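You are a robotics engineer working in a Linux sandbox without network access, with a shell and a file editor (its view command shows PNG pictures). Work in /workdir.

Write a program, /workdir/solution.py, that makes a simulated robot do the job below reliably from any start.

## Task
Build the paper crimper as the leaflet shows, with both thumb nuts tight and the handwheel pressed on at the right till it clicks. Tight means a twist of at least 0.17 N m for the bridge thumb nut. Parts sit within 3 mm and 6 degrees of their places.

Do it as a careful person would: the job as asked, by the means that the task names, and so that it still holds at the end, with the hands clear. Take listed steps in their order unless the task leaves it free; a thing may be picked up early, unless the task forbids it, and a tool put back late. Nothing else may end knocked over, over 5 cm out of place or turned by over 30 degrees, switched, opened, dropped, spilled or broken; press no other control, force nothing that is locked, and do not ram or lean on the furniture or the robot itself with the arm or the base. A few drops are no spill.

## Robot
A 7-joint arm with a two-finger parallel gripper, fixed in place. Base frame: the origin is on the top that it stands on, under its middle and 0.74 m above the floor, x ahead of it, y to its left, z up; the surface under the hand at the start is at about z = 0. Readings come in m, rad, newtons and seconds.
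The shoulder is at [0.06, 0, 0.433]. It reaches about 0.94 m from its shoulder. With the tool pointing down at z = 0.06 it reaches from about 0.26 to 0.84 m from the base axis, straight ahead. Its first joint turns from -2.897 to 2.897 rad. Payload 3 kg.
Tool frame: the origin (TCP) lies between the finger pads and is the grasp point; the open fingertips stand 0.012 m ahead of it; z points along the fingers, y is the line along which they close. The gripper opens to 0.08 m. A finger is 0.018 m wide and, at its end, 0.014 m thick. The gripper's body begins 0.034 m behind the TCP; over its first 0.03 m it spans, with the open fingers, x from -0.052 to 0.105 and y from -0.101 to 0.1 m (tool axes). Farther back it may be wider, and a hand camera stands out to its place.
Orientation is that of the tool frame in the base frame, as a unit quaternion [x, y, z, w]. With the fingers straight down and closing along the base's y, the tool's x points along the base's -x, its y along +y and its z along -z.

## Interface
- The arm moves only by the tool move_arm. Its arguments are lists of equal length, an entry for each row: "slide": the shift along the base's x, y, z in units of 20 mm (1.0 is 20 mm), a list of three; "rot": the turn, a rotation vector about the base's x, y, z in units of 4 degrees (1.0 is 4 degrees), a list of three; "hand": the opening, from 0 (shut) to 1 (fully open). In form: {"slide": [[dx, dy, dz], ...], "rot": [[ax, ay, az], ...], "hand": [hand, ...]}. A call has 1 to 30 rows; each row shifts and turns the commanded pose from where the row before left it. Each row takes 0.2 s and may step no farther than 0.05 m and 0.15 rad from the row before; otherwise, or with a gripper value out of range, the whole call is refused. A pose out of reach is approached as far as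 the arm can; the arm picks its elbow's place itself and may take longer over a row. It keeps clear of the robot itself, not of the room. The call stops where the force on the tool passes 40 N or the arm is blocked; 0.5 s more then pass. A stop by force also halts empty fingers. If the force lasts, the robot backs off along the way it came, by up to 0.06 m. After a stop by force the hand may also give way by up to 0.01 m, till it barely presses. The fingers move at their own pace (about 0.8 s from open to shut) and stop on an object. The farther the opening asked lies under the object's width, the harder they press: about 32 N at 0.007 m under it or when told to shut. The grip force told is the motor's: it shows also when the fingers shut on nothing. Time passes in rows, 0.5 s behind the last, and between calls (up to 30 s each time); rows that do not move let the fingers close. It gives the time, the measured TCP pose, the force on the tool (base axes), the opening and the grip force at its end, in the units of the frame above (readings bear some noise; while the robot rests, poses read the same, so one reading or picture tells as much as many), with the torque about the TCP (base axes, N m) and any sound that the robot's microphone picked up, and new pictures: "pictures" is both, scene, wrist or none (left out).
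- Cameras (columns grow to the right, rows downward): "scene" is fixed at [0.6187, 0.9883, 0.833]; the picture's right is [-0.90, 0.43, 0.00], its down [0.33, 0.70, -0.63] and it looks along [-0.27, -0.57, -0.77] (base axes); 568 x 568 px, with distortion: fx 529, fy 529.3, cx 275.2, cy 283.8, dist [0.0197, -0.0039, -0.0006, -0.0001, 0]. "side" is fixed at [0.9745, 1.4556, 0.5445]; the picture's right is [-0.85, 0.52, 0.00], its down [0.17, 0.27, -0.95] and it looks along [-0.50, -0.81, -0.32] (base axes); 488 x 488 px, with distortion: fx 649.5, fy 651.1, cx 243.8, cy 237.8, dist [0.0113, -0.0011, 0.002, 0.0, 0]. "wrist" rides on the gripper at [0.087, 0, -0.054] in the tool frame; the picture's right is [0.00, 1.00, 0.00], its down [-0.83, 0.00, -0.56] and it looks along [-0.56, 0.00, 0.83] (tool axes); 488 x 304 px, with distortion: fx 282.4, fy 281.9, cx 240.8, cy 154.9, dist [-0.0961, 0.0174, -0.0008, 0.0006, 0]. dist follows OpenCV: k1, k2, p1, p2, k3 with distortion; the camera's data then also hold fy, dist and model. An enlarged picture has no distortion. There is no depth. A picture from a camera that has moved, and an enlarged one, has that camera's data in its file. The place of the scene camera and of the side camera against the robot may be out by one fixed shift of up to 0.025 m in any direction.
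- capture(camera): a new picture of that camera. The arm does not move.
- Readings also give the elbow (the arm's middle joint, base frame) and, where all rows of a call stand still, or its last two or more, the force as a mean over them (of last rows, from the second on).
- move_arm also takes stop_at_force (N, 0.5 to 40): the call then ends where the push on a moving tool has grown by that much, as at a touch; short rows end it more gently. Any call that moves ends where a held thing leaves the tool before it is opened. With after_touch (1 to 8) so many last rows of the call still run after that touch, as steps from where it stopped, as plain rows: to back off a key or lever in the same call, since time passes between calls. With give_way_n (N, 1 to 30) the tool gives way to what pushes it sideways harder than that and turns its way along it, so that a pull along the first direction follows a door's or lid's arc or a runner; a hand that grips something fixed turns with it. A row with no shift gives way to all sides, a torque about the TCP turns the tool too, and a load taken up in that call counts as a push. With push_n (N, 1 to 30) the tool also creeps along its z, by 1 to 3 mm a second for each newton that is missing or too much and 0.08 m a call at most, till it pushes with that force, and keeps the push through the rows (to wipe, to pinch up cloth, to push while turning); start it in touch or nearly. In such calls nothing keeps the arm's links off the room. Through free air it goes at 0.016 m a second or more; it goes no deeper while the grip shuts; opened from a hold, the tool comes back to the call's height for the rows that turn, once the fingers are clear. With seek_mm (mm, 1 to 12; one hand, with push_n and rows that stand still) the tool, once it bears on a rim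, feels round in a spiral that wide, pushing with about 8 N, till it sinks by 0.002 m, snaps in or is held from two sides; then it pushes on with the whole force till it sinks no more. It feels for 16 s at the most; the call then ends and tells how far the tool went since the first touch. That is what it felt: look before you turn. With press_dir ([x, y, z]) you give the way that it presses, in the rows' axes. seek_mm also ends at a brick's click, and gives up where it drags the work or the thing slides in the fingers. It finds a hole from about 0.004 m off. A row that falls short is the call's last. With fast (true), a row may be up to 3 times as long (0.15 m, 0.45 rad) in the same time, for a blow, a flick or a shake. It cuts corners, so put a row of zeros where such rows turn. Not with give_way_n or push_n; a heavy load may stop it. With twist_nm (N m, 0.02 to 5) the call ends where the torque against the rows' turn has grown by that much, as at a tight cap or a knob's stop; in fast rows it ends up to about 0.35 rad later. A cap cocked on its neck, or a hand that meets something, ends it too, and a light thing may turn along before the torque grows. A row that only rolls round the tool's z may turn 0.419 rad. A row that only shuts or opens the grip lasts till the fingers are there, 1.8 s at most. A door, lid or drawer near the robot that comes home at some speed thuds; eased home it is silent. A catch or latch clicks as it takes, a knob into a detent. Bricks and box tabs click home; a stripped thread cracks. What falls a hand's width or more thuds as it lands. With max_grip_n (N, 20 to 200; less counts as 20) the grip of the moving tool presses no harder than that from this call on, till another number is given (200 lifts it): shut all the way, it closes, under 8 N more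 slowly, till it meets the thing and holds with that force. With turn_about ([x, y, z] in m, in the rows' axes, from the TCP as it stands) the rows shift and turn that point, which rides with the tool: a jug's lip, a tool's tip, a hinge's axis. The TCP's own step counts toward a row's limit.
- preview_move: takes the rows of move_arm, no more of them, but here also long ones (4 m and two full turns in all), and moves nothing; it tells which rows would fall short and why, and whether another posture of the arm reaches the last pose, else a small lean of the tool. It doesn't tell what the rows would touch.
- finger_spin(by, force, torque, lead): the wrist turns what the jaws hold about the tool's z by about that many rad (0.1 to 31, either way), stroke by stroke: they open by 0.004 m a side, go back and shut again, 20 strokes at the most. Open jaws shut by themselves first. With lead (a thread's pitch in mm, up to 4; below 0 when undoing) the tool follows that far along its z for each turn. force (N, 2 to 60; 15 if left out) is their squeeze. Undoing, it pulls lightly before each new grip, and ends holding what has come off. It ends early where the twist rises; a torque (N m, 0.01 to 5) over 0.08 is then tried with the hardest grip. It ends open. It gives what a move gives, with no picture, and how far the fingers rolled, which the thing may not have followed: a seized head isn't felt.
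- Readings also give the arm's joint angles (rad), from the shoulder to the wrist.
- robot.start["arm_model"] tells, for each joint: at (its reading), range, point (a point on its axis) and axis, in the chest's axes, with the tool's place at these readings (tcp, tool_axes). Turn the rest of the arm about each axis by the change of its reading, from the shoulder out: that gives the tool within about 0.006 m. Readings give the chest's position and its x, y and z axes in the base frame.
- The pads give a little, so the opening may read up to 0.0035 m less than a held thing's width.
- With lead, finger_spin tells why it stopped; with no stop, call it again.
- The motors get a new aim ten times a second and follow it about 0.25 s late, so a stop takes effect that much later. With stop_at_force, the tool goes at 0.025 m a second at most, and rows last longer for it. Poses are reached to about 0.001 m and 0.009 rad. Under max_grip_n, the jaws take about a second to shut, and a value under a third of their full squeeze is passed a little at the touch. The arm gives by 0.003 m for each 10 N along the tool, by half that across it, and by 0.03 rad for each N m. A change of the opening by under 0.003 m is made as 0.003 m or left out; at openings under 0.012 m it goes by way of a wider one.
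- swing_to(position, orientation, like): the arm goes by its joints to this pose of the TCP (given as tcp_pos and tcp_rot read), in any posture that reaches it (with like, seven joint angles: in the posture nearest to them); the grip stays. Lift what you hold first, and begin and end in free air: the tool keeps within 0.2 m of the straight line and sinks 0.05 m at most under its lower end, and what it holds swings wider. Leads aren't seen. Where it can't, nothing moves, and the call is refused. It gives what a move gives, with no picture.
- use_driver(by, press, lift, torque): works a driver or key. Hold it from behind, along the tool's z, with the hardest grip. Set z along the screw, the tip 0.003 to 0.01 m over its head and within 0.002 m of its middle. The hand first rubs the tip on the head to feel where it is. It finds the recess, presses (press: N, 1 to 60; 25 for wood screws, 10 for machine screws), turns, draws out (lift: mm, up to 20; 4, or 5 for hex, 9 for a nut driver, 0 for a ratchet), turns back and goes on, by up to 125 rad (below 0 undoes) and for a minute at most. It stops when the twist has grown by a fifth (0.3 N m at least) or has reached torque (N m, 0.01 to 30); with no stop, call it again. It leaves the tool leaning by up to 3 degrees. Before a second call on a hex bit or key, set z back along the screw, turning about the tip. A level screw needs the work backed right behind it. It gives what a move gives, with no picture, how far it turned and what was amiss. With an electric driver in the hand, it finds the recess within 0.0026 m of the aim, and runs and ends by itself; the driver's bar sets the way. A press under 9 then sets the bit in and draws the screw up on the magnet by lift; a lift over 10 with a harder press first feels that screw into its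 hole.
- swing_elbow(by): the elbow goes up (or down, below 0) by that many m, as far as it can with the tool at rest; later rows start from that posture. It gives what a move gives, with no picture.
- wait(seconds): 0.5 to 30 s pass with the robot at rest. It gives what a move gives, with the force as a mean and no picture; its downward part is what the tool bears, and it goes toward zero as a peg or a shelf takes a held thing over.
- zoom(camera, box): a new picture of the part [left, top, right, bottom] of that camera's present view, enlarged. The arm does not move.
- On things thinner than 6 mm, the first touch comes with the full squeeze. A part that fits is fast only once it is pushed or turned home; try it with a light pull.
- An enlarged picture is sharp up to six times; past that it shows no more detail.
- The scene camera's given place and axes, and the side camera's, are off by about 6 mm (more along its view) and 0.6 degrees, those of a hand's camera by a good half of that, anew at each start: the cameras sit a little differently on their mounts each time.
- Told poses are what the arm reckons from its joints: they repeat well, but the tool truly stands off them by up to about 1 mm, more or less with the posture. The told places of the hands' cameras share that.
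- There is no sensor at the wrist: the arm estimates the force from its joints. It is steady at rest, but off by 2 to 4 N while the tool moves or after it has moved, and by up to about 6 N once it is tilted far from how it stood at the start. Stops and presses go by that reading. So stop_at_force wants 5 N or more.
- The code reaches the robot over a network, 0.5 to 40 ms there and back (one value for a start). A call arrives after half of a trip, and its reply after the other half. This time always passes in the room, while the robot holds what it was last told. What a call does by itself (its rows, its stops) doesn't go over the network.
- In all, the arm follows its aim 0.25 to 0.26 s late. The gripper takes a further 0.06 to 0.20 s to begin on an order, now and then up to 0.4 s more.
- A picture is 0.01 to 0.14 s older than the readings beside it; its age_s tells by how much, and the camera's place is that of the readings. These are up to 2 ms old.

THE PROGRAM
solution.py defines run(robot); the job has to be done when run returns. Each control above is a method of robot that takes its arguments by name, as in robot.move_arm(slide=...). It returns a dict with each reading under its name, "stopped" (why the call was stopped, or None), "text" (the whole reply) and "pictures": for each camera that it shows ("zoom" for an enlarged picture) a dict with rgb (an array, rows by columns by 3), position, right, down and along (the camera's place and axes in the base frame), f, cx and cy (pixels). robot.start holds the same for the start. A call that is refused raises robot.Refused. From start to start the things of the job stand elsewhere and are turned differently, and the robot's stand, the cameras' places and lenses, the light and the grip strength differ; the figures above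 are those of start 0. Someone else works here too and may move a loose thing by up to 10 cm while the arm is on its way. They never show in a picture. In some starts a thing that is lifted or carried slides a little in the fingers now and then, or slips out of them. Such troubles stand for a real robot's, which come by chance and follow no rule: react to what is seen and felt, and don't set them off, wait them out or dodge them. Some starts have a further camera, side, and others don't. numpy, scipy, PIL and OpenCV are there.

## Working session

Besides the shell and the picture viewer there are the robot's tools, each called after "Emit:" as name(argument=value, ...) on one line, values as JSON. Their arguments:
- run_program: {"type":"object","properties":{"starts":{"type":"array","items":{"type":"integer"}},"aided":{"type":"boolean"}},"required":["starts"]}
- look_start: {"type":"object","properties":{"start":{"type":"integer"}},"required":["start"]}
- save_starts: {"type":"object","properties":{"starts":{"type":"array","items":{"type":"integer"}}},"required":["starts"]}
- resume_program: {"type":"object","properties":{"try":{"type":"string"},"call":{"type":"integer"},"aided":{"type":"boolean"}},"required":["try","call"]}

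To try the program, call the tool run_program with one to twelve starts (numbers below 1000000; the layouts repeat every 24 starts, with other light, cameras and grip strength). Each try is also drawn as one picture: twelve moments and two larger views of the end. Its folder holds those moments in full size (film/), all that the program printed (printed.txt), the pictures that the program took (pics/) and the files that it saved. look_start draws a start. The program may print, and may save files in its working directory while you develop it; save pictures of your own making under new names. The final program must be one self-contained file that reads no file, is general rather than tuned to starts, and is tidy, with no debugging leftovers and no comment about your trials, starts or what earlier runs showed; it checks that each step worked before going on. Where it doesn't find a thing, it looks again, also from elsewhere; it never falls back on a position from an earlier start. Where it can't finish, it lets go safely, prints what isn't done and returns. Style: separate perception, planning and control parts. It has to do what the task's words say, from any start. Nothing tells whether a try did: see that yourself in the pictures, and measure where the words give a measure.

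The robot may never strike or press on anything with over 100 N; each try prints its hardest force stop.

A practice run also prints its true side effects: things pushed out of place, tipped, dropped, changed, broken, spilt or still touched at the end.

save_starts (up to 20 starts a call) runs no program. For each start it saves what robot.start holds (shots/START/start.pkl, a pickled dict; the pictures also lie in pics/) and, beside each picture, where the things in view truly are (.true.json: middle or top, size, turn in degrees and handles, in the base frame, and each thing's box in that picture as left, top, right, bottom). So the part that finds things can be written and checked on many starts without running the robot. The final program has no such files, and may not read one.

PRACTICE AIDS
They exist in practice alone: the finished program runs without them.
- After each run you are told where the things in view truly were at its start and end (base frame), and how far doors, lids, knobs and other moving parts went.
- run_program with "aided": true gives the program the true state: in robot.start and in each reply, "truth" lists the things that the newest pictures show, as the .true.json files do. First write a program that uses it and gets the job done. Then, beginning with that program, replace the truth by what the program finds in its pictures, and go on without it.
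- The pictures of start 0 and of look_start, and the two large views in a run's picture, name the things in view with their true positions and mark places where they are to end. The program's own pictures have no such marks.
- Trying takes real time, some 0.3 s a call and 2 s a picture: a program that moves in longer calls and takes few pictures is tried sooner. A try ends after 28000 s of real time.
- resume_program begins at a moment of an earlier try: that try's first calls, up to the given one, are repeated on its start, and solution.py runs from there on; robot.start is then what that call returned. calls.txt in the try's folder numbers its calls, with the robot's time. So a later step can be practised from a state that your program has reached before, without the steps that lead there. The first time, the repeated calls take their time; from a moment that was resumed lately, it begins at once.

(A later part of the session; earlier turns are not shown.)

View /workdir/runs/063_start54/film.png

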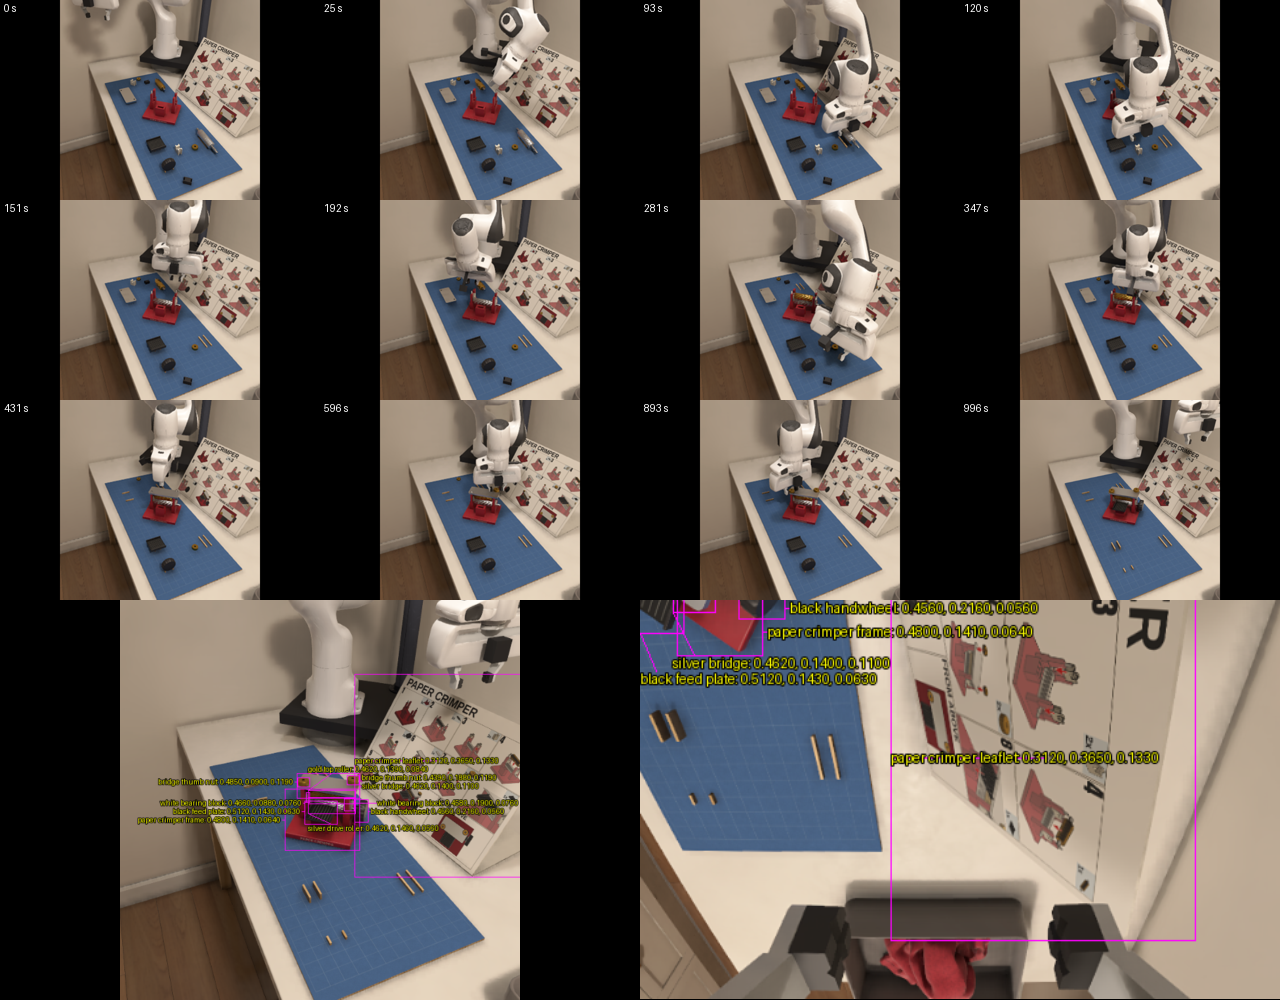

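Emit:
run_program(starts=[58,59,37,39,40,46])

```text
start 58: the program ran to its end; ended at 1025 s after 417 calls; force stops 0; side effects: none; picture: runs/064_start58/film.png
truly, at the start (base frame, m): paper crimper frame middle [0.353, 0.429, 0.064], turned -26.0 degrees; silver drive roller middle [0.23, 0.633, 0.024], turned -11.0 degrees; gold top roller middle [0.212, 0.186, 0.024], turned -4.0 degrees; white bearing block middle [0.47, 0.125, 0.02], turned -10.0 degrees; black pressure block middle [0.421, 0.098, 0.014], turned 168.0 degrees; white bearing block middle [0.206, 0.39, 0.02], turned -91.0 degrees; black pressure block middle [0.171, 0.594, 0.012], turned 79.0 degrees; silver bridge middle [0.403, 0.198, 0.017], turned 88.0 degrees; black feed plate middle [0.345, 0.757, 0.019], turned 162.0 degrees; bridge thumb nut middle [0.337, 0.142, 0.012], turned -147.0 degrees; bridge thumb nut middle [0.391, 0.617, 0.012], turned -82.0 degrees; black handwheel middle [0.422, 0.674, 0.034], turned -91.0 degrees; blue project board middle [0.331, 0.401, 0.011], turned 88.0 degrees; paper crimper leaflet middle [-0.019, 0.455, 0.133], turned 100.0 degrees
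truly, at the end (base frame, m): paper crimper frame middle [0.353, 0.429, 0.064], turned -26.0 degrees; silver drive roller middle [0.368, 0.441, 0.056], turned 64.0 degrees; gold top roller middle [0.361, 0.445, 0.084], turned -116.0 degrees; white bearing block middle [0.315, 0.467, 0.076], turned -27.0 degrees; black pressure block middle [0.407, 0.421, 0.098], turned 154.0 degrees; white bearing block middle [0.407, 0.421, 0.076], turned -26.0 degrees; black pressure block middle [0.315, 0.466, 0.098], turned 154.0 degrees; silver bridge middle [0.361, 0.444, 0.11], turned 154.0 degrees; black feed plate middle [0.339, 0.399, 0.063], turned 154.0 degrees; bridge thumb nut middle [0.307, 0.45, 0.119], turned -43.0 degrees; bridge thumb nut middle [0.415, 0.439, 0.119], turned 11.0 degrees; black handwheel middle [0.431, 0.411, 0.056], turned 64.0 degrees
Setback: the thumb nut has left the jaws.
The paper crimper is built.

start 59: the program ran to its end; ended at 1078 s after 435 calls; force stops 0; side effects: none; picture: runs/064_start59/film.png
truly, at the start (base frame, m): paper crimper frame middle [0.431, -0.4, 0.064], turned -20.0 degrees; silver drive roller middle [0.643, -0.208, 0.024], turned 89.0 degrees; gold top roller middle [0.195, -0.193, 0.024], turned -93.0 degrees; white bearing block middle [0.099, -0.363, 0.02], turned 134.0 degrees; black pressure block middle [0.326, -0.168, 0.014], turned -79.0 degrees; white bearing block middle [0.756, -0.325, 0.02], turned 100.0 degrees; black pressure block middle [0.497, -0.174, 0.014], turned 141.0 degrees; silver bridge middle [0.209, -0.384, 0.017], turned -2.0 degrees; black feed plate middle [0.589, -0.422, 0.019], turned -95.0 degrees; bridge thumb nut middle [0.088, -0.244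, 0.012], turned 132.0 degrees; bridge thumb nut middle [0.739, -0.267, 0.012], turned 125.0 degrees; black handwheel middle [0.685, -0.399, 0.034], turned 116.0 degrees
truly, at the end (base frame, m): paper crimper frame middle [0.431, -0.399, 0.064], turned -20.0 degrees; silver drive roller middle [0.444, -0.385, 0.056], turned 70.0 degrees; gold top roller middle [0.437, -0.383, 0.084], turned -110.0 degrees; white bearing block middle [0.389, -0.365, 0.076], turned 160.0 degrees; black pressure block middle [0.389, -0.365, 0.098], turned -19.0 degrees; white bearing block middle [0.485, -0.4, 0.076], turned 160.0 degrees; black pressure block middle [0.485, -0.4, 0.098], turned 160.0 degrees; silver bridge middle [0.437, -0.382, 0.11], turned -20.0 degrees; black feed plate middle [0.42, -0.429, 0.063], turned 160.0 degrees; bridge thumb nut middle [0.382, -0.383, 0.119], turned -92.0 degrees; bridge thumb nut middle [0.491, -0.382, 0.119], turned -30.0 degrees; black handwheel middle [0.51, -0.409, 0.056], turned 70.0 degrees
Setback: the jaws didn't get round the black pressure block.
Setback: the thumb nut has left the jaws.
The paper crimper is built.

start 37: the program ran to its end; ended at 1764 s after 1041 calls; force stops 0; side effects: none; picture: runs/064_start37/film.png
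truly, at the start (base frame, m): paper crimper frame middle [0.439, -0.192, 0.064], turned -79.0 degrees; silver drive roller middle [0.678, -0.16, 0.024], turned -104.0 degrees; gold top roller middle [0.23, -0.16, 0.024], turned -88.0 degrees; white bearing block middle [0.225, -0.288, 0.02], turned 85.0 degrees; black pressure block middle [0.219, -0.217, 0.014], turned 35.0 degrees; white bearing block middle [0.652, -0.247, 0.02], turned -126.0 degrees; black pressure block middle [0.564, -0.226, 0.014], turned -130.0 degrees; silver bridge middle [0.25, -0.35, 0.017], turned 0.0 degrees; black feed plate middle [0.644, -0.412, 0.019], turned 7.0 degrees; bridge thumb nut middle [0.138, -0.275, 0.012], turned 78.0 degrees; bridge thumb nut middle [0.76, -0.269, 0.012], turned -83.0 degrees; black handwheel middle [0.726, -0.35, 0.034], turned 177.0 degrees; blue project board middle [0.45, -0.27, 0.011], turned 0.0 degrees
truly, at the end (base frame, m): paper crimper frame middle [0.439, -0.192, 0.064], turned -79.0 degrees; silver drive roller middle [0.457, -0.197, 0.056], turned 11.0 degrees; gold top roller middle [0.456, -0.189, 0.084], turned 11.0 degrees; white bearing block middle [0.466, -0.239, 0.076], turned 101.0 degrees; black pressure block middle [0.446, -0.139, 0.098], turned 101.0 degrees; white bearing block middle [0.446, -0.139, 0.076], turned -79.0 degrees; black pressure block middle [0.466, -0.239, 0.098], turned 101.0 degrees; silver bridge middle [0.455, -0.189, 0.11], turned 101.0 degrees; black feed plate middle [0.644, -0.412, 0.019], turned 7.0 degrees; bridge thumb nut middle [0.485, -0.235, 0.119], turned -87.0 degrees; bridge thumb nut middle [0.556, -0.076, 0.006], turned -17.0 degrees; black handwheel middle [0.726, -0.35, 0.034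], turned 178.0 degrees; paper crimper leaflet middle [0.516, 0.034, 0.133], turned -3.0 degrees; blue project board middle [0.45, -0.27, 0.011], turned 0.0 degrees
Setback: the thumb nut isn't in its seat.
Setback: the thumb nut can't be gripped.
Setback: the thumb nut can't be gripped.
Setback: the thumb nut can't be gripped.
Setback: the thumb nut can't be gripped.
Setback: the thumb nut can't be gripped.
Setback: the thumb nut can't be gripped.
Setback: the thumb nut can't be gripped.
Setback: the thumb nut can't be gripped.
Setback: the thumb nut can't be gripped.
Setback: the thumb nut can't be gripped.
Setback: the thumb nut can't be gripped.
Setback: the thumb nut can't be gripped.
Setback: the thumb nut can't be gripped.
Not done: thumb nut, feed plate, handwheel.

start 39: the program ran to its end; ended at 996 s after 416 calls; force stops 0; side effects: none; picture: runs/064_start39/film.png
truly, at the start (base frame, m): paper crimper frame middle [0.486, 0.202, 0.064], turned -121.0 degrees; silver drive roller middle [0.588, 0.358, 0.024], turned -62.0 degrees; gold top roller middle [0.272, 0.041, 0.024], turned -50.0 degrees; white bearing block middle [0.527, -0.106, 0.017], turned 41.0 degrees; black pressure block middle [0.265, 0.118, 0.012], turned 80.0 degrees; white bearing block middle [0.637, 0.35, 0.02], turned 111.0 degrees; black pressure block middle [0.566, 0.427, 0.008], turned 111.0 degrees; silver bridge middle [0.421, -0.079, 0.017], turned 45.0 degrees; black feed plate middle [0.833, 0.285, 0.019], turned -89.0 degrees; bridge thumb nut middle [0.278, -0.085, 0.012], turned -159.0 degrees; bridge thumb nut middle [0.696, 0.393, 0.012], turned 69.0 degrees; black handwheel middle [0.757, 0.258, 0.034], turned -137.0 degrees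; paper crimper leaflet middle [0.308, 0.405, 0.133], turned 50.0 degrees
truly, at the end (base frame, m): paper crimper frame middle [0.485, 0.202, 0.064], turned -121.0 degrees; silver drive roller middle [0.496, 0.186, 0.056], turned -31.0 degrees; gold top roller middle [0.5, 0.192, 0.084], turned -31.0 degrees; white bearing block middle [0.527, 0.236, 0.076], turned 59.0 degrees; white bearing block middle [0.474, 0.149, 0.076], turned 59.0 degrees; black pressure block middle [0.473, 0.149, 0.098], turned 59.0 degrees; silver bridge middle [0.5, 0.192, 0.11], turned 58.0 degrees; black feed plate middle [0.458, 0.219, 0.063], turned -121.0 degrees; bridge thumb nut middle [0.49, 0.139, 0.119], turned -89.0 degrees; bridge thumb nut middle [0.51, 0.246, 0.119], turned -83.0 degrees; black handwheel middle [0.46, 0.127, 0.056], turned -31.0 degrees
The paper crimper is built.

start 40: the program ran to its end; ended at 987 s after 414 calls; force stops 0; side effects: none; picture: runs/064_start40/film.png
truly, at the start (base frame, m): paper crimper frame middle [0.472, -0.288, 0.064], turned -83.0 degrees; silver drive roller middle [0.678, -0.16, 0.024], turned -100.0 degrees; gold top roller middle [0.23, -0.16, 0.024], turned -91.0 degrees; white bearing block middle [0.265, -0.208, 0.02], turned 91.0 degrees; black pressure block middle [0.158, -0.386, 0.014], turned -165.0 degrees; white bearing block middle [0.792, -0.318, 0.02], turned -37.0 degrees; black pressure block middle [0.563, -0.402, 0.014], turned 13.0 degrees; silver bridge middle [0.25, -0.35, 0.017], turned 0.0 degrees; black feed plate middle [0.514, -0.123, 0.019], turned -81.0 degrees; bridge thumb nut middle [0.133, -0.289, 0.012], turned -146.0 degrees; bridge thumb nut middle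 [0.673, -0.213, 0.012], turned 21.0 degrees; black handwheel middle [0.726, -0.35, 0.034], turned -179.0 degrees; blue project board middle [0.45, -0.27, 0.011], turned 0.0 degrees
truly, at the end (base frame, m): paper crimper frame middle [0.472, -0.289, 0.064], turned -83.0 degrees; silver drive roller middle [0.49, -0.294, 0.056], turned -173.0 degrees; gold top roller middle [0.489, -0.287, 0.084], turned 7.0 degrees; white bearing block middle [0.495, -0.337, 0.076], turned 97.0 degrees; black pressure block middle [0.482, -0.236, 0.098], turned -83.0 degrees; white bearing block middle [0.483, -0.235, 0.076], turned 97.0 degrees; black pressure block middle [0.495, -0.337, 0.098], turned 97.0 degrees; silver bridge middle [0.489, -0.287, 0.11], turned 97.0 degrees; black feed plate middle [0.439, -0.293, 0.063], turned 97.0 degrees; bridge thumb nut middle [0.464, -0.238, 0.119], turned -132.0 degrees; bridge thumb nut middle [0.514, -0.335, 0.119], turned 71.0 degrees; black handwheel middle [0.499, -0.363, 0.056], turned 7.0 degrees
Setback: the jaws didn't get round the black pressure block.
The paper crimper is built.

start 46: the program ran to its end; ended at 976 s after 388 calls; force stops 1, the hardest at 40 N; side effects: none; picture: runs/064_start46/film.png
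truly, at the start (base frame, m): paper crimper frame middle [0.263, 0.473, 0.064], turned 90.0 degrees; silver drive roller middle [0.165, 0.701, 0.024], turned -10.0 degrees; gold top roller middle [0.165, 0.253, 0.024], turned 0.0 degrees; white bearing block middle [0.192, 0.349, 0.02], turned -78.0 degrees; black pressure block middle [0.327, 0.175, 0.014], turned -1.0 degrees; white bearing block middle [0.383, 0.521, 0.02], turned 67.0 degrees; black pressure block middle [0.211, 0.727, 0.014], turned -92.0 degrees; silver bridge middle [0.355, 0.273, 0.017], turned 90.0 degrees; black feed plate middle [0.325, 0.618, 0.019], turned -137.0 degrees; bridge thumb nut middle [0.28, 0.262, 0.012], turned 135.0 degrees; bridge thumb nut middle [0.301, 0.73, 0.012], turned 81.0 degrees; black handwheel middle [0.355, 0.749, 0.034], turned -90.0 degrees
truly, at the end (base frame, m): paper crimper frame middle [0.263, 0.473, 0.064], turned 90.0 degrees; silver drive roller middle [0.246, 0.481, 0.056], turned -180.0 degrees; gold top roller middle [0.246, 0.472, 0.084], turned -180.0 degrees; white bearing block middle [0.246, 0.422, 0.076], turned -90.0 degrees; black pressure block middle [0.245, 0.524, 0.098], turned 89.0 degrees; white bearing block middle [0.246, 0.524, 0.076], turned 90.0 degrees; black pressure block middle [0.245, 0.422, 0.098], turned -90.0 degrees; silver bridge middle [0.246, 0.473, 0.11], turned 90.0 degrees; black feed plate middle [0.295, 0.473, 0.063], turned 90.0 degrees; bridge thumb nut middle [0.226, 0.524, 0.119], turned -129.0 degrees; bridge thumb nut middle [0.264, 0.422, 0.119], turned -97.0 degrees; black handwheel middle [0.245, 0.551, 0.056], turned 0.0 degrees; paper crimper leaflet middle [-0.058, 0.437, 0.133], turned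 100.0 degrees
The paper crimper is built.
```

```bash
cd /workdir; ls runs/064_start37 runs/064_start37/film; ls runs/064_start37/pics | wc -l; head -c 1500 runs/064_start37/calls.txt; wc -l runs/064_start37/calls.txt; ls src tmp | head -80; cat build.sh
```

```text
runs/064_start37:
calls.txt
film
film.png
pics
printed.txt
solution.py

runs/064_start37/film:
00_0s.png
01_89s.png
02_127s.png
03_209s.png
04_338s.png
05_458s.png
06_804s.png
07_1025s.png
08_1215s.png
09_1384s.png
10_1520s.png
11_1764s.png
914
1 0.0 s capture
2 9.1 s swing_to
3 9.1 s capture
4 20.1 s swing_to
5 20.1 s zoom
6 22.6 s swing_to
7 22.6 s zoom
8 24.1 s swing_to
9 24.1 s zoom
10 26.0 s swing_to
11 26.0 s zoom
12 27.6 s swing_to
13 27.7 s zoom
14 30.8 s swing_to
15 30.8 s zoom
16 43.9 s swing_to
17 43.9 s capture
18 44.0 s zoom
19 44.0 s zoom
20 44.1 s zoom
21 44.1 s zoom
22 44.2 s zoom
23 44.2 s zoom
24 48.8 s swing_to
25 48.8 s capture
26 81.7 s swing_to
27 81.7 s zoom
28 84.9 s swing_to
29 85.9 s move_arm
30 85.9 s preview_move
31 86.0 s zoom
32 89.4 s move_arm
33 90.9 s move_arm
34 92.8 s move_arm
35 93.8 s move_arm
36 95.1 s move_arm
37 96.7 s move_arm
38 98.1 s move_arm
39 100.5 s swing_to
40 101.4 s move_arm
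41 101.5 s zoom
42 101.7 s zoom
43 106.3 s move_arm
44 106.3 s zoom
45 107.7 s zoom
46 108.9 s move_arm
47 112.5 s move_arm
48 113.6 s move_arm
49 115.8 s move_arm
50 115.8 s zoom
51 117.9 s move_arm
52 120.0 s swing_to
53 121.2 s move_arm
54 121.2 s zoom
55 127.0 s swing_to
56 128.0 s move_arm
57 128.0 s preview_move
58 128.1 s zoom
59 130.1 s move_arm
60 131.6 s move_arm
61 133.6 s move_arm
62 134.5 s move_arm
63 135.8 s move_arm
64 137.4 s move_arm
65 138.6 s move_arm
66 140.3 s swing_to
67 140.3 s zoom
68 140.7 s zoom
69 144.2 s move_arm
70 144.2 s zoom
71 145.8 s zoom
72 147.0 s move_arm
73 150.6 s move_arm
74 154.1 s move_arm
75 155.3 s move_arm
76 157.2 s move_arm
77 157.2 s zoom
78 159.1 s move_arm
79 160.8 s swing_to
80 162.2 s move_arm
81 162.2 s zoom
82 168.2 s swing_to
83 169.1 s mov1041 runs/064_start37/calls.txt
src:
a_geometry.py
b_models.py
c_vision.py
d_search.py
e_world.py
f_planning.py
g_control.py
h_scout.py
i_job.py

tmp:
_all.py
_syn.py
a.png
a1.py
a2.py
a3.py
a4.py
b.png
bf21.py
bf9.py
c.png
c1.py
cat4.py
col.py
d1.py
d2.py
d3.py
d4.py
dirs.py
dv.py
e.py
e1.py
e2.py
e3.py
e4.py
e5.py
e6.py
e7.py
ed.py
ex.py
feas.py
feas2.py
feas3.py
ff.py
ff2.py
ff3.py
fin.py
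fp.py
frame.pkl
frame2.pkl
h1.txt
h2.txt
hard.py
id1.py
k.py
l1.py
l38.py
lay.py
ld.py
lf.py
lf2.py
lf3.py
lf4.py
lf5.py
lf6.py
lg.py
m12.py
mats.pkl
mc.py
mc2.py
mc3.py
mont.py
mos.py
n1.py
n2.py
q.py
r57.py
r57b.py
#!/bin/bash
# build.sh [dev [extra.py]]
cd /workdir; cat src/[a-z]_*.py > solution.py
if [ "$1" = dev ]; then cat dev/tail.py >> solution.py; [ -n "$2" ] && cat "$2" >> solution.py; fi
python -m py_compile solution.py && wc -l solution.py
```

View /workdir/runs/064_start37/film.png

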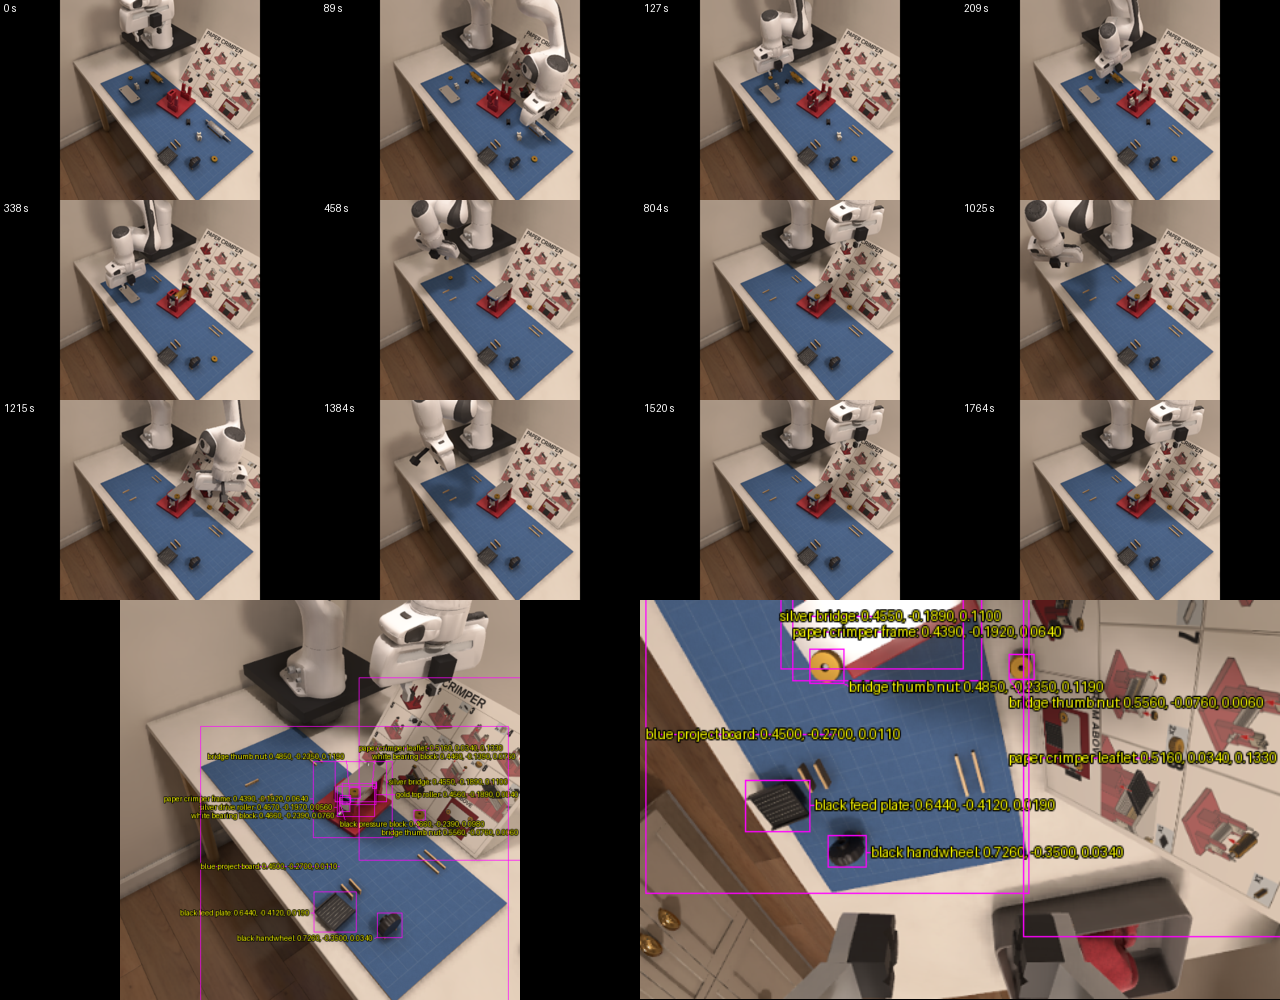

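```bash
cd /workdir; awk '$2>440 && $2<860' runs/064_start37/calls.txt | tr '\n' ';' | sed 's/ s / /g; s/move_arm/mv/g'; echo; ls runs/064_start37/pics | grep png | sed -n 1,200p | tr '\n' ' '; cat dt; cat tmp/mont.py
```

```text
266 443.8 swing_to;267 443.8 zoom;268 449.6 swing_to;269 450.6 mv;270 450.6 preview_move;271 450.7 zoom;272 455.2 mv;273 458.0 swing_to;274 459.4 mv;275 459.4 zoom;276 461.7 mv;277 465.6 swing_to;278 466.5 mv;279 466.6 preview_move;280 466.6 zoom;281 468.2 mv;282 469.8 mv;283 471.9 mv;284 472.9 mv;285 474.0 mv;286 475.6 mv;287 477.2 mv;288 479.3 swing_to;289 480.2 mv;290 480.3 zoom;291 481.0 zoom;292 484.5 mv;293 484.6 zoom;294 486.6 zoom;295 488.8 mv;296 494.7 mv;297 496.7 mv;298 497.8 mv;299 497.9 zoom;300 499.2 mv;301 500.0 mv;302 505.2 swing_to;303 506.2 mv;304 508.3 mv;305 509.2 mv;306 554.2 finger_spin;307 608.4 finger_spin;308 668.8 finger_spin;309 681.2 finger_spin;310 682.1 mv;311 683.3 mv;312 683.3 zoom;313 685.4 mv;314 687.8 swing_to;315 689.2 mv;316 689.2 zoom;317 693.1 mv;318 695.9 swing_to;319 696.0 capture;320 696.0 zoom;321 696.1 zoom;322 696.1 zoom;323 696.2 zoom;324 696.2 zoom;325 696.3 zoom;326 704.5 swing_to;327 705.5 mv;328 705.5 zoom;329 707.9 mv;330 709.6 swing_to;331 710.5 mv;332 710.6 zoom;333 714.7 swing_to;334 714.8 capture;335 717.0 swing_to;336 717.0 capture;337 720.1 swing_to;338 720.1 capture;339 722.6 swing_to;340 722.7 capture;341 725.2 swing_to;342 725.2 capture;343 727.6 swing_to;344 727.7 capture;345 729.4 swing_to;346 729.5 capture;347 733.0 swing_to;348 733.1 capture;349 734.5 swing_to;350 734.6 capture;351 736.6 swing_to;352 736.6 capture;353 740.6 swing_to;354 740.6 capture;355 745.7 swing_to;356 745.7 capture;357 750.1 swing_to;358 752.0 swing_to;359 752.0 capture;360 757.9 swing_to;361 758.0 capture;362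 760.8 swing_to;363 762.7 swing_to;364 762.8 capture;365 764.6 mv;366 766.0 swing_to;367 766.9 mv;368 767.0 capture;369 769.3 swing_to;370 771.4 swing_to;371 771.5 capture;372 774.4 swing_to;373 775.3 mv;374 775.4 zoom;375 777.1 mv;376 779.5 swing_to;377 780.5 mv;378 780.5 zoom;379 782.9 mv;380 785.3 swing_to;381 786.9 swing_to;382 787.0 capture;383 791.7 swing_to;384 791.7 zoom;385 797.0 swing_to;386 798.0 mv;387 798.0 preview_move;388 798.0 zoom;389 801.5 mv;390 804.4 swing_to;391 804.5 capture;392 804.5 zoom;393 804.6 zoom;394 804.6 zoom;395 804.7 zoom;396 804.7 zoom;397 804.8 zoom;398 813.3 swing_to;399 815.0 mv;400 815.0 zoom;401 817.4 mv;402 819.1 swing_to;403 820.0 mv;404 820.1 zoom;405 822.0 mv;406 823.5 swing_to;407 823.6 capture;408 826.3 swing_to;409 826.4 capture;410 828.8 swing_to;411 828.8 capture;412 832.9 swing_to;413 832.9 capture;414 838.2 swing_to;415 838.2 capture;416 843.4 swing_to;417 843.4 capture;418 846.7 swing_to;419 846.8 capture;420 850.7 swing_to;421 850.8 capture;422 852.2 swing_to;423 852.2 capture;424 854.5 swing_to;425 854.5 capture;426 857.7 swing_to;427 857.7 capture;428 859.7 swing_to;429 859.7 capture;
000_scene.png 000_side.png 000_wrist.png 001_scene.png 004_wrist.png 007_zoom.png 009_zoom.png 011_zoom.png 014_zoom.png 016_zoom.png 018_zoom.png 021_scene.png 022_zoom.png 023_zoom.png 024_zoom.png 025_zoom.png 026_zoom.png 027_zoom.png 029_wrist.png 032_zoom.png 036_zoom.png 049_zoom.png 050_zoom.png 053_zoom.png 054_zoom.png 060_zoom.png 065_zoom.png 070_zoom.png 080_zoom.png 081_zoom.png 084_zoom.png 085_zoom.png 092_zoom.png 096_zoom.png 1000_zoom.png 1001_zoom.png 1002_zoom.png 1005_zoom.png 1009_zoom.png 1012_wrist.png 1014_wrist.png 1016_wrist.png 1018_wrist.png 101_zoom.png 1020_wrist.png 1022_wrist.png 1024_wrist.png 1026_wrist.png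 1028_wrist.png 1030_wrist.png 1032_wrist.png 1035_wrist.png 1037_wrist.png 1039_wrist.png 1041_wrist.png 1043_wrist.png 1045_wrist.png 1049_wrist.png 1052_zoom.png 1054_scene.png 1055_zoom.png 1056_zoom.png 1057_zoom.png 1058_zoom.png 1059_zoom.png 1060_zoom.png 1063_zoom.png 1067_zoom.png 1070_wrist.png 1072_wrist.png 1074_wrist.png 1076_wrist.png 1078_wrist.png 1080_wrist.png 1082_wrist.png 1084_wrist.png 1086_zoom.png 111_zoom.png 112_zoom.png 114_zoom.png 115_zoom.png 123_zoom.png 126_zoom.png 132_zoom.png 143_zoom.png 144_zoom.png 146_zoom.png 147_zoom.png 154_zoom.png 158_zoom.png 164_zoom.png 175_zoom.png 176_zoom.png 178_zoom.png 179_zoom.png 181_zoom.png 182_zoom.png 188_zoom.png 191_zoom.png 196_zoom.png 207_zoom.png 208_zoom.png 210_zoom.png 211_zoom.png 217_zoom.png 221_zoom.png 226_zoom.png 236_zoom.png 237_zoom.png 240_zoom.png 241_zoom.png 246_zoom.png 250_zoom.png 256_zoom.png 267_zoom.png 268_zoom.png 270_zoom.png 271_zoom.png 277_zoom.png 278_zoom.png 282_zoom.png 283_zoom.png 285_zoom.png 286_zoom.png 288_zoom.png 289_zoom.png 291_scene.png 292_zoom.png 293_zoom.png 294_zoom.png 295_zoom.png 296_zoom.png 297_zoom.png 299_zoom.png 303_zoom.png 308_zoom.png 313_zoom.png 323_zoom.png 324_zoom.png 327_zoom.png 328_zoom.png 333_zoom.png 349_zoom.png 353_zoom.png 356_scene.png 357_zoom.png 358_zoom.png 359_zoom.png 360_zoom.png 361_zoom.png 362_zoom.png 365_zoom.png 369_zoom.png 371_wrist.png 373_wrist.png 375_wrist.png 377_wrist.png 379_wrist.png 381_wrist.png 383_wrist.png 386_wrist.png 388_wrist.png 390_wrist.png 392_wrist.png 394_wrist.png 397_wrist.png 399_wrist.png 402_wrist.png 406_wrist.png 409_wrist.png 413_zoom.png 417_zoom.png 421_wrist.png 423_zoom.png 427_zoom.png 430_scene.png 431_zoom.png 432_zoom.png 433_zoom.png 434_zoom.png 435_zoom.png 436_zoom.png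 439_zoom.png 443_zoom.png 446_wrist.png 448_wrist.png 450_wrist.png 452_wrist.png 454_wrist.png 456_wrist.png 458_wrist.png 461_wrist.png 463_wrist.png 465_wrist.png 467_wrist.png 469_wrist.png 471_zoom.png 475_zoom.png 478_scene.png 479_zoom.png #!/bin/bash
# dt RUN START [width]
cut -c1-${3:-170} $(ls -d /workdir/runs/$(printf %03d $1)_start${2:-*} | tail -1)/dev.txt | grep -v "^     "
import sys
from PIL import Image
def mont(files,out,cols=3,scale=1.0):
    ims=[Image.open(f).convert('RGB') for f in files]
    w=max(i.width for i in ims);h=max(i.height for i in ims)
    rows=(len(ims)+cols-1)//cols
    W=Image.new('RGB',(w*cols,h*rows))
    for k,i in enumerate(ims): W.paste(i,(w*(k%cols),h*(k//cols)))
    if scale!=1: W=W.resize((int(W.width*scale),int(W.height*scale)),Image.LANCZOS)
    W.save(out)
if __name__=='__main__':
    mont(sys.argv[4:],sys.argv[1],int(sys.argv[2]),float(sys.argv[3]))
```

```bash
cd /workdir; wc -l src/*; cat src/i_job.py
```

```text
   177 src/a_geometry.py
   403 src/b_models.py
   307 src/c_vision.py
   356 src/d_search.py
   212 src/e_world.py
   615 src/f_planning.py
   165 src/g_control.py
   234 src/h_scout.py
   345 src/i_job.py
  2814 total
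# ================================================================================================
# The job
# ================================================================================================

ATTEMPTS = 12
PATIENCE = 2400           # seconds of computing after which a step isn't attempted again
NUT_TWIST = 0.3           # N m: well over what is asked for, as the arm feels a twist roughly
NUT_PROOFS = (0.3, 0.25, 0.2)     # a weak grip slips on the nut before it reaches the first
WHEEL_PUSH = 22           # N at the most


class Builder:
    """Does the leaflet's steps, looking before and after each move that matters."""

    def __init__(self, robot):
        self.arm, self.world = Arm(robot), World()
        self.planner = Planner(robot.start, self.world)
        self.pilot = Pilot(self.arm, self.world, self.planner)
        self.scout = Scout(robot, self.pilot)
        self.offered = False      # whether the present step's part may be in its seat

    # -- Taking parts up and putting them down -----------------------------------------------------

    def approach(self, thing, view, plan):
        """Goes to the stand-off of one of the picks that plan gives. Gives that pick, or None."""
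        kind = thing.kind
        for tolerance in (2, 2, 4):
            pick = next((pick for pick in plan(thing) if self.pilot.try_travel(pick.stand_off)
                         and self.pilot.can_go_on(pick.tool, *pick.way_out)), None)
            if pick is None:
                return None
            planned = straightened(kind, thing.pose)
            self.scout.review(thing, view)
            change = kind.nearest(straightened(kind, thing.pose), planned) @ inverse(planned)
            distance, angle = apart(pick.tool, change @ pick.tool)
            if distance < tolerance * MM and angle < 1.5 * tolerance:
                return replace(pick, tool=change @ pick.tool)
        raise Setback(f"the {kind.name} can't be made out well enough")

    def take(self, thing, pick):
        """From the stand-off: closes in, grips and lifts."""
        arm, kind = self.arm, thing.kind
        arm.grip(pick.opening)
        if (arm.glide(pick.tool @ pose((0, 0, -0.035)), stop_at_force=15)
                and arm.glide(pick.tool, step=5 * MM, stop_at_force=9)):
            arm.settle(pick.tool)
        arrived = apart(arm.tool, pick.tool)[0] < 3 * MM
        if arrived:
            arm.grip(0)
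        if not (arrived and pick.width - 4.5 * MM < arm.opening < pick.opening - PLAY + 1.5 * MM):
            self.planner.failures.append(pick.tool)
            self.world.stray = thing.middle
            self.world.strikes += [thing] * (arm.opening < 3 * MM)
            arm.grip(max(arm.opening + PLAY, pick.opening))
            arm.glide(pick.stand_off)
            raise Setback(f"the jaws didn't get round the {kind.name}")
        self.world.loose.remove(thing)
        self.pilot.held, self.pilot.width = Thing(kind, pick.in_hand), pick.width
        self.pilot.check(arm.glide(*pick.way_out, step=6 * MM))

    def let_go(self):
        self.arm.grip(self.pilot.width + PLAY)
        self.pilot.held = None

    def put_down(self):
        """Sets the held part on a bare place of the mat, if it can so that it is gripped better."""
        arm, held, width = self.arm, self.pilot.held, self.pilot.width
        self.scout.measure_held()
        here = Thing(held.kind, arm.tool @ held.pose)
        for release, rest in self.planner.ways_to_put_down(here, held.pose, width):
            tool = release @ inverse(held.pose)
            if self.pilot.try_travel(shifted(tool, UP * 0.03)):
                break
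        else:
            self.pilot.rise()
            raise Setback(f"there is no place for the {held.kind.name}")
        self.scout.measure_held()
        height = held.kind.foot(tool @ held.pose) - held.kind.foot(release)
        arm.glide(shifted(tool, -UP * (height + 0.7 * MM)), step=2 * MM, stop_at_force=7)
        self.pilot.check()
        self.pilot.width = max(width, arm.opening)
        self.let_go()
        self.offered = False
        self.world.loose.append(Thing(held.kind, rest, 2.0, 3 * MM))
        self.pilot.retreat()

    def move_away(self, thing, view, plan):
        """Takes a part by one of the picks that plan gives, and puts it down elsewhere."""
        pick = self.approach(thing, view, plan)
        if pick is not None:
            self.take(thing, pick)
            self.put_down()
        return pick is not None

    def rake(self, thing, view):
        """Pushes a part into the open with the shut fingers. Tells whether there was a way to."""
        arm, pick = self.arm, self.approach(thing, view, self.planner.rakings)
        if pick is None:
            return False
        self.world.stray = thing.middle
        self.planner.failures.append(pick.tool)
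        arm.grip(0)
        arm.glide(pick.tool, step=3 * MM, stop_at_force=8)
        arm.glide(shifted(arm.tool, pick.leaving[-1]), step=2 * MM, give_way_n=8)
        self.pilot.retreat()
        arm.grip(FULL_OPENING)
        return True

    def free(self, thing, view):
        """Gets a part out of a tight place in any way. Tells whether there was a way to."""
        return self.move_away(thing, view, self.planner.freeing_picks) or self.rake(thing, view)

    def make_room(self, thing, plan):
        """Sees to a neighbour that leaves plan no pick of a part. Tells whether it could."""
        other = self.planner.hindrance(thing, plan)
        if other is None:
            return False
        was_doubtful, view = other.doubt, self.scout.inspect(other)
        if view is None or was_doubtful:          # it may not be in the way after all
            return True
        return self.move_away(other, view, self.planner.staging_picks) or self.free(other, view)

    def fetch(self, step):
        """Gets the step's part into the jaws, with a grip that lets it go into its seat."""
        planner = self.planner
        if not planner.can_seat(step):
            raise Setback(f"the seat of the {step.kind.name} is out of reach")
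        plan = partial(planner.useful_picks, step=step)
        for _ in range(6):
            thing, view = self.scout.locate(step.kind)
            pick = self.approach(thing, view, plan)
            if pick is not None:
                self.take(thing, pick)
                if planner.fits(step, pick.in_hand, pick.width):
                    return
                self.put_down()
            elif not (self.make_room(thing, plan) or self.free(thing, view)
                      or self.make_room(thing, planner.last_resorts)):
                break
        self.world.strikes += [thing, thing]
        planner.failures.clear()
        raise Setback(f"the {step.kind.name} can't be gripped")

    # -- Setting parts in ------------------------------------------------------------------------

    def aim(self, station):
        """The tool pose that puts the held part at this pose in the frame."""
        return self.world.frame.pose @ station @ inverse(self.pilot.held.pose)

    def stations(self, step, in_hand):
        """The way into its seat of a part that is held so."""
        seat = self.planner.seating(step, in_hand, self.pilot.width, self.arm.joints)
        if seat is None:
            raise Setback(f"the {step.kind.name} needs another grip")
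        return step.stations(seat)

    def check_grip(self, step):
        """Looks at the held part, and makes sure that the grip still does for its seat."""
        held, before = self.pilot.held, self.pilot.held.pose
        if not self.scout.measure_held():
            raise Setback(f"the {held.kind.name} can't be made out in the jaws")
        distance, angle = apart(before, held.pose)
        if distance > 1.5 * MM or angle > 2:
            self.stations(step, held.pose)

    def line_up(self, step, station):
        """Brings the held part to a pose in the frame, by sight."""
        for _ in range(4):
            self.check_grip(step)
            self.scout.measure_frame()
            distance, angle = apart(self.aim(station), self.arm.tool)
            self.pilot.check(self.arm.settle(self.aim(station)))
            if distance < 1.5 * MM and angle < 1.5:
                return
        raise Setback(f"the {step.kind.name} doesn't keep still in the jaws")

    def bring(self, step):
        """Takes the held part to the first halt on its way. Gives the stations of that way."""
        for last_try in (False, True):
            stations = self.stations(step, self.pilot.held.pose)
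            self.pilot.travel(self.aim(stations[0]))
            if self.scout.measure_frame() or last_try:
                return stations
            self.scout.confirm_frame()

    def set_in(self, step):
        """Brings the held part over the frame and feels it into its place."""
        arm = self.arm
        *halts, end = self.bring(step)
        self.check_grip(step)
        way_out = [self.aim(halt) for halt in halts[::-1]]
        try:
            self.offered = True
            self.pilot.check(arm.glide(*way_out[::-1], stop_at_force=20))
            for _ in range(2):
                self.line_up(step, halts[-1])
                if self.enter(step, end):
                    return
                self.pilot.check(arm.glide(self.aim(halts[-1]), step=4 * MM))
            raise Setback(f"the {step.kind.name} jams")
        except Setback:
            above = [tool for tool in way_out if tool[2, 3] > arm.tool[2, 3] - 5 * MM]
            arm.glide(*above, stop_at_force=30)
            raise

    def enter(self, step, end):
        """Slides the held part along the last of its way. Tells whether it got there."""
        arm, goal = self.arm, self.aim(end)
        inward = -self.world.frame.pose[:3, :3] @ step.outward
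        leeway = 5 * MM if step.kind is WHEEL else 1.8 * MM
        arm.heard = ""
        arm.glide(goal, step=1.6 * MM, stop_at_force=8 if step.kind is NUT else 14)
        self.pilot.check()
        if difference(arm.tool, goal)[:3] @ inward > leeway:
            arm.seek(inward)
            self.pilot.check()
        left = difference(arm.tool, goal)[:3]
        there = left @ inward < leeway and np.linalg.norm(left) < 9 * MM
        return there and (step.kind is not WHEEL or self.press_on(inward))

    def press_on(self, inward):
        """Presses the held wheel a little harder each time. Tells whether it clicked."""
        arm = self.arm
        start, pushed = arm.tool[:3, 3], 0.0
        while "snap" not in arm.heard and pushed < 0.02 and -arm.force @ inward < WHEEL_PUSH:
            pushed += 1.4 * MM
            if not arm.push(inward * 1.4 * MM):
                break
        else:
            arm.push(inward * ((arm.tool[:3, 3] - start) @ inward - pushed))
        return "snap" in arm.heard

    def start_thread(self, step):
        """Gives the held nut its first turn, about its stud."""
        stud = self.world.frame.pose @ step.seat
        turns = [pose(-UP * THREAD_PITCH * angle / (2 * np.pi), -UP * angle)
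                 for angle in np.linspace(0, FIRST_TURN, 28)[1:]]
        self.arm.follow([stud @ turn @ inverse(stud) @ self.arm.tool for turn in turns],
                        twist_nm=1.5 * NUT_TWIST)

    def withdraw(self, step):
        """Lets go, and takes the hand back along the step's way."""
        self.let_go()
        way = (step.way[::-1] - step.outward * step.short) @ self.world.frame.pose[:3, :3].T * MM
        self.pilot.check(self.arm.glide(*[shifted(self.arm.tool, shift) for shift in way]))

    def install(self, step):
        """Sets the held part in and lets it go. Where that fails, puts it down to grip it anew."""
        try:
            self.set_in(step)
        except Setback:
            if self.pilot.held is not None:
                self.planner.bad_grips += map(inverse, step.kind.alike(self.pilot.held.pose))
                self.put_down()
            raise
        if step.kind is NUT:
            self.start_thread(step)
        self.withdraw(step)

    # -- Tightening a nut --------------------------------------------------------------------------

    def turn_down(self, angle):
        """Turns a nut by this angle at the most. Tells whether it then withstands a twist."""
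        for _ in range(3):
            if self.arm.spin(angle / 3, NUT_TWIST):
                break
        return any(self.arm.spin(1.0, twist) for twist in NUT_PROOFS)

    def tighten(self, step, gap):
        """Screws down a nut that stands this far above its seat, and proves its twist."""
        arm = self.arm
        deep_grip = pose((0, 0, FINGERTIP + 2.3 * MM)) @ POINTING_DOWN
        self.pilot.width = NUT.widths[1] * MM
        self.let_go()
        nut = shifted(self.stations(step, deep_grip)[-1], UP * (gap - step.short * MM))
        grip = self.world.frame.pose @ nut @ inverse(deep_grip)
        self.pilot.travel(*[shifted(grip, UP * height) for height in (0.035, 0.014)])
        try:
            self.pilot.check(arm.glide(grip, step=5 * MM, stop_at_force=9) and arm.settle(grip))
            proven = self.turn_down(2 * np.pi * (gap + 1.2 * MM) / THREAD_PITCH)
        finally:
            self.withdraw(step)
        if not proven or self.scout.seat_gap(step) > 2 * MM:
            raise Setback("the thumb nut isn't tight")

    # -- The whole -------------------------------------------------------------------------------

    def seat_gap(self, step):
        """How far the step's part is from its seat. The wheel is home once it has clicked."""
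        if step.kind is WHEEL and "snap" in self.arm.heard:
            return 0.0
        return self.scout.seat_gap(step)

    def do(self, step):
        """One attempt at a step, from whatever the attempt before it has left."""
        if self.pilot.held is not None:
            self.put_down()
        gap = self.seat_gap(step) if self.offered else np.inf
        if gap == np.inf:
            self.offered = False
            self.fetch(step)
            self.install(step)
            gap = self.seat_gap(step)
        if gap == np.inf:
            self.offered, self.world.stray = False, self.world.frame.middle
            raise Setback(f"the {step.kind.name} isn't in its seat")
        if step.kind is NUT:
            self.tighten(step, gap)
        self.offered, self.arm.heard, self.planner.bad_grips = False, "", []
        self.world.note_step_done()

    def build(self):
        persist(self.scout.prepare)
        for step in STEPS:
            persist(self.do, self.planner.suited(step))

    def finish(self):
        """Leaves the hand empty and clear of the work."""
        if self.pilot.held is not None:
            self.put_down()
        if self.world.mat is not None:
            self.scout.park()


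def persist(action, *arguments):
    """Tries an action again after any setback, and gives up after the last attempt."""
    deadline = time.process_time() + PATIENCE
    for _ in range(ATTEMPTS):
        try:
            return action(*arguments)
        except Exception as setback:
            print(f"Setback: {setback}.")
        if time.process_time() > deadline:
            break
    raise Setback("too many setbacks")


def run(robot):
    builder = Builder(robot)
    with suppress(Setback):
        builder.build()
    with suppress(Setback):
        persist(builder.finish)
    left = [step.kind.name for step in STEPS[builder.world.done:]]
    print(f"Not done: {', '.join(left)}." if left else "The paper crimper is built.")
```

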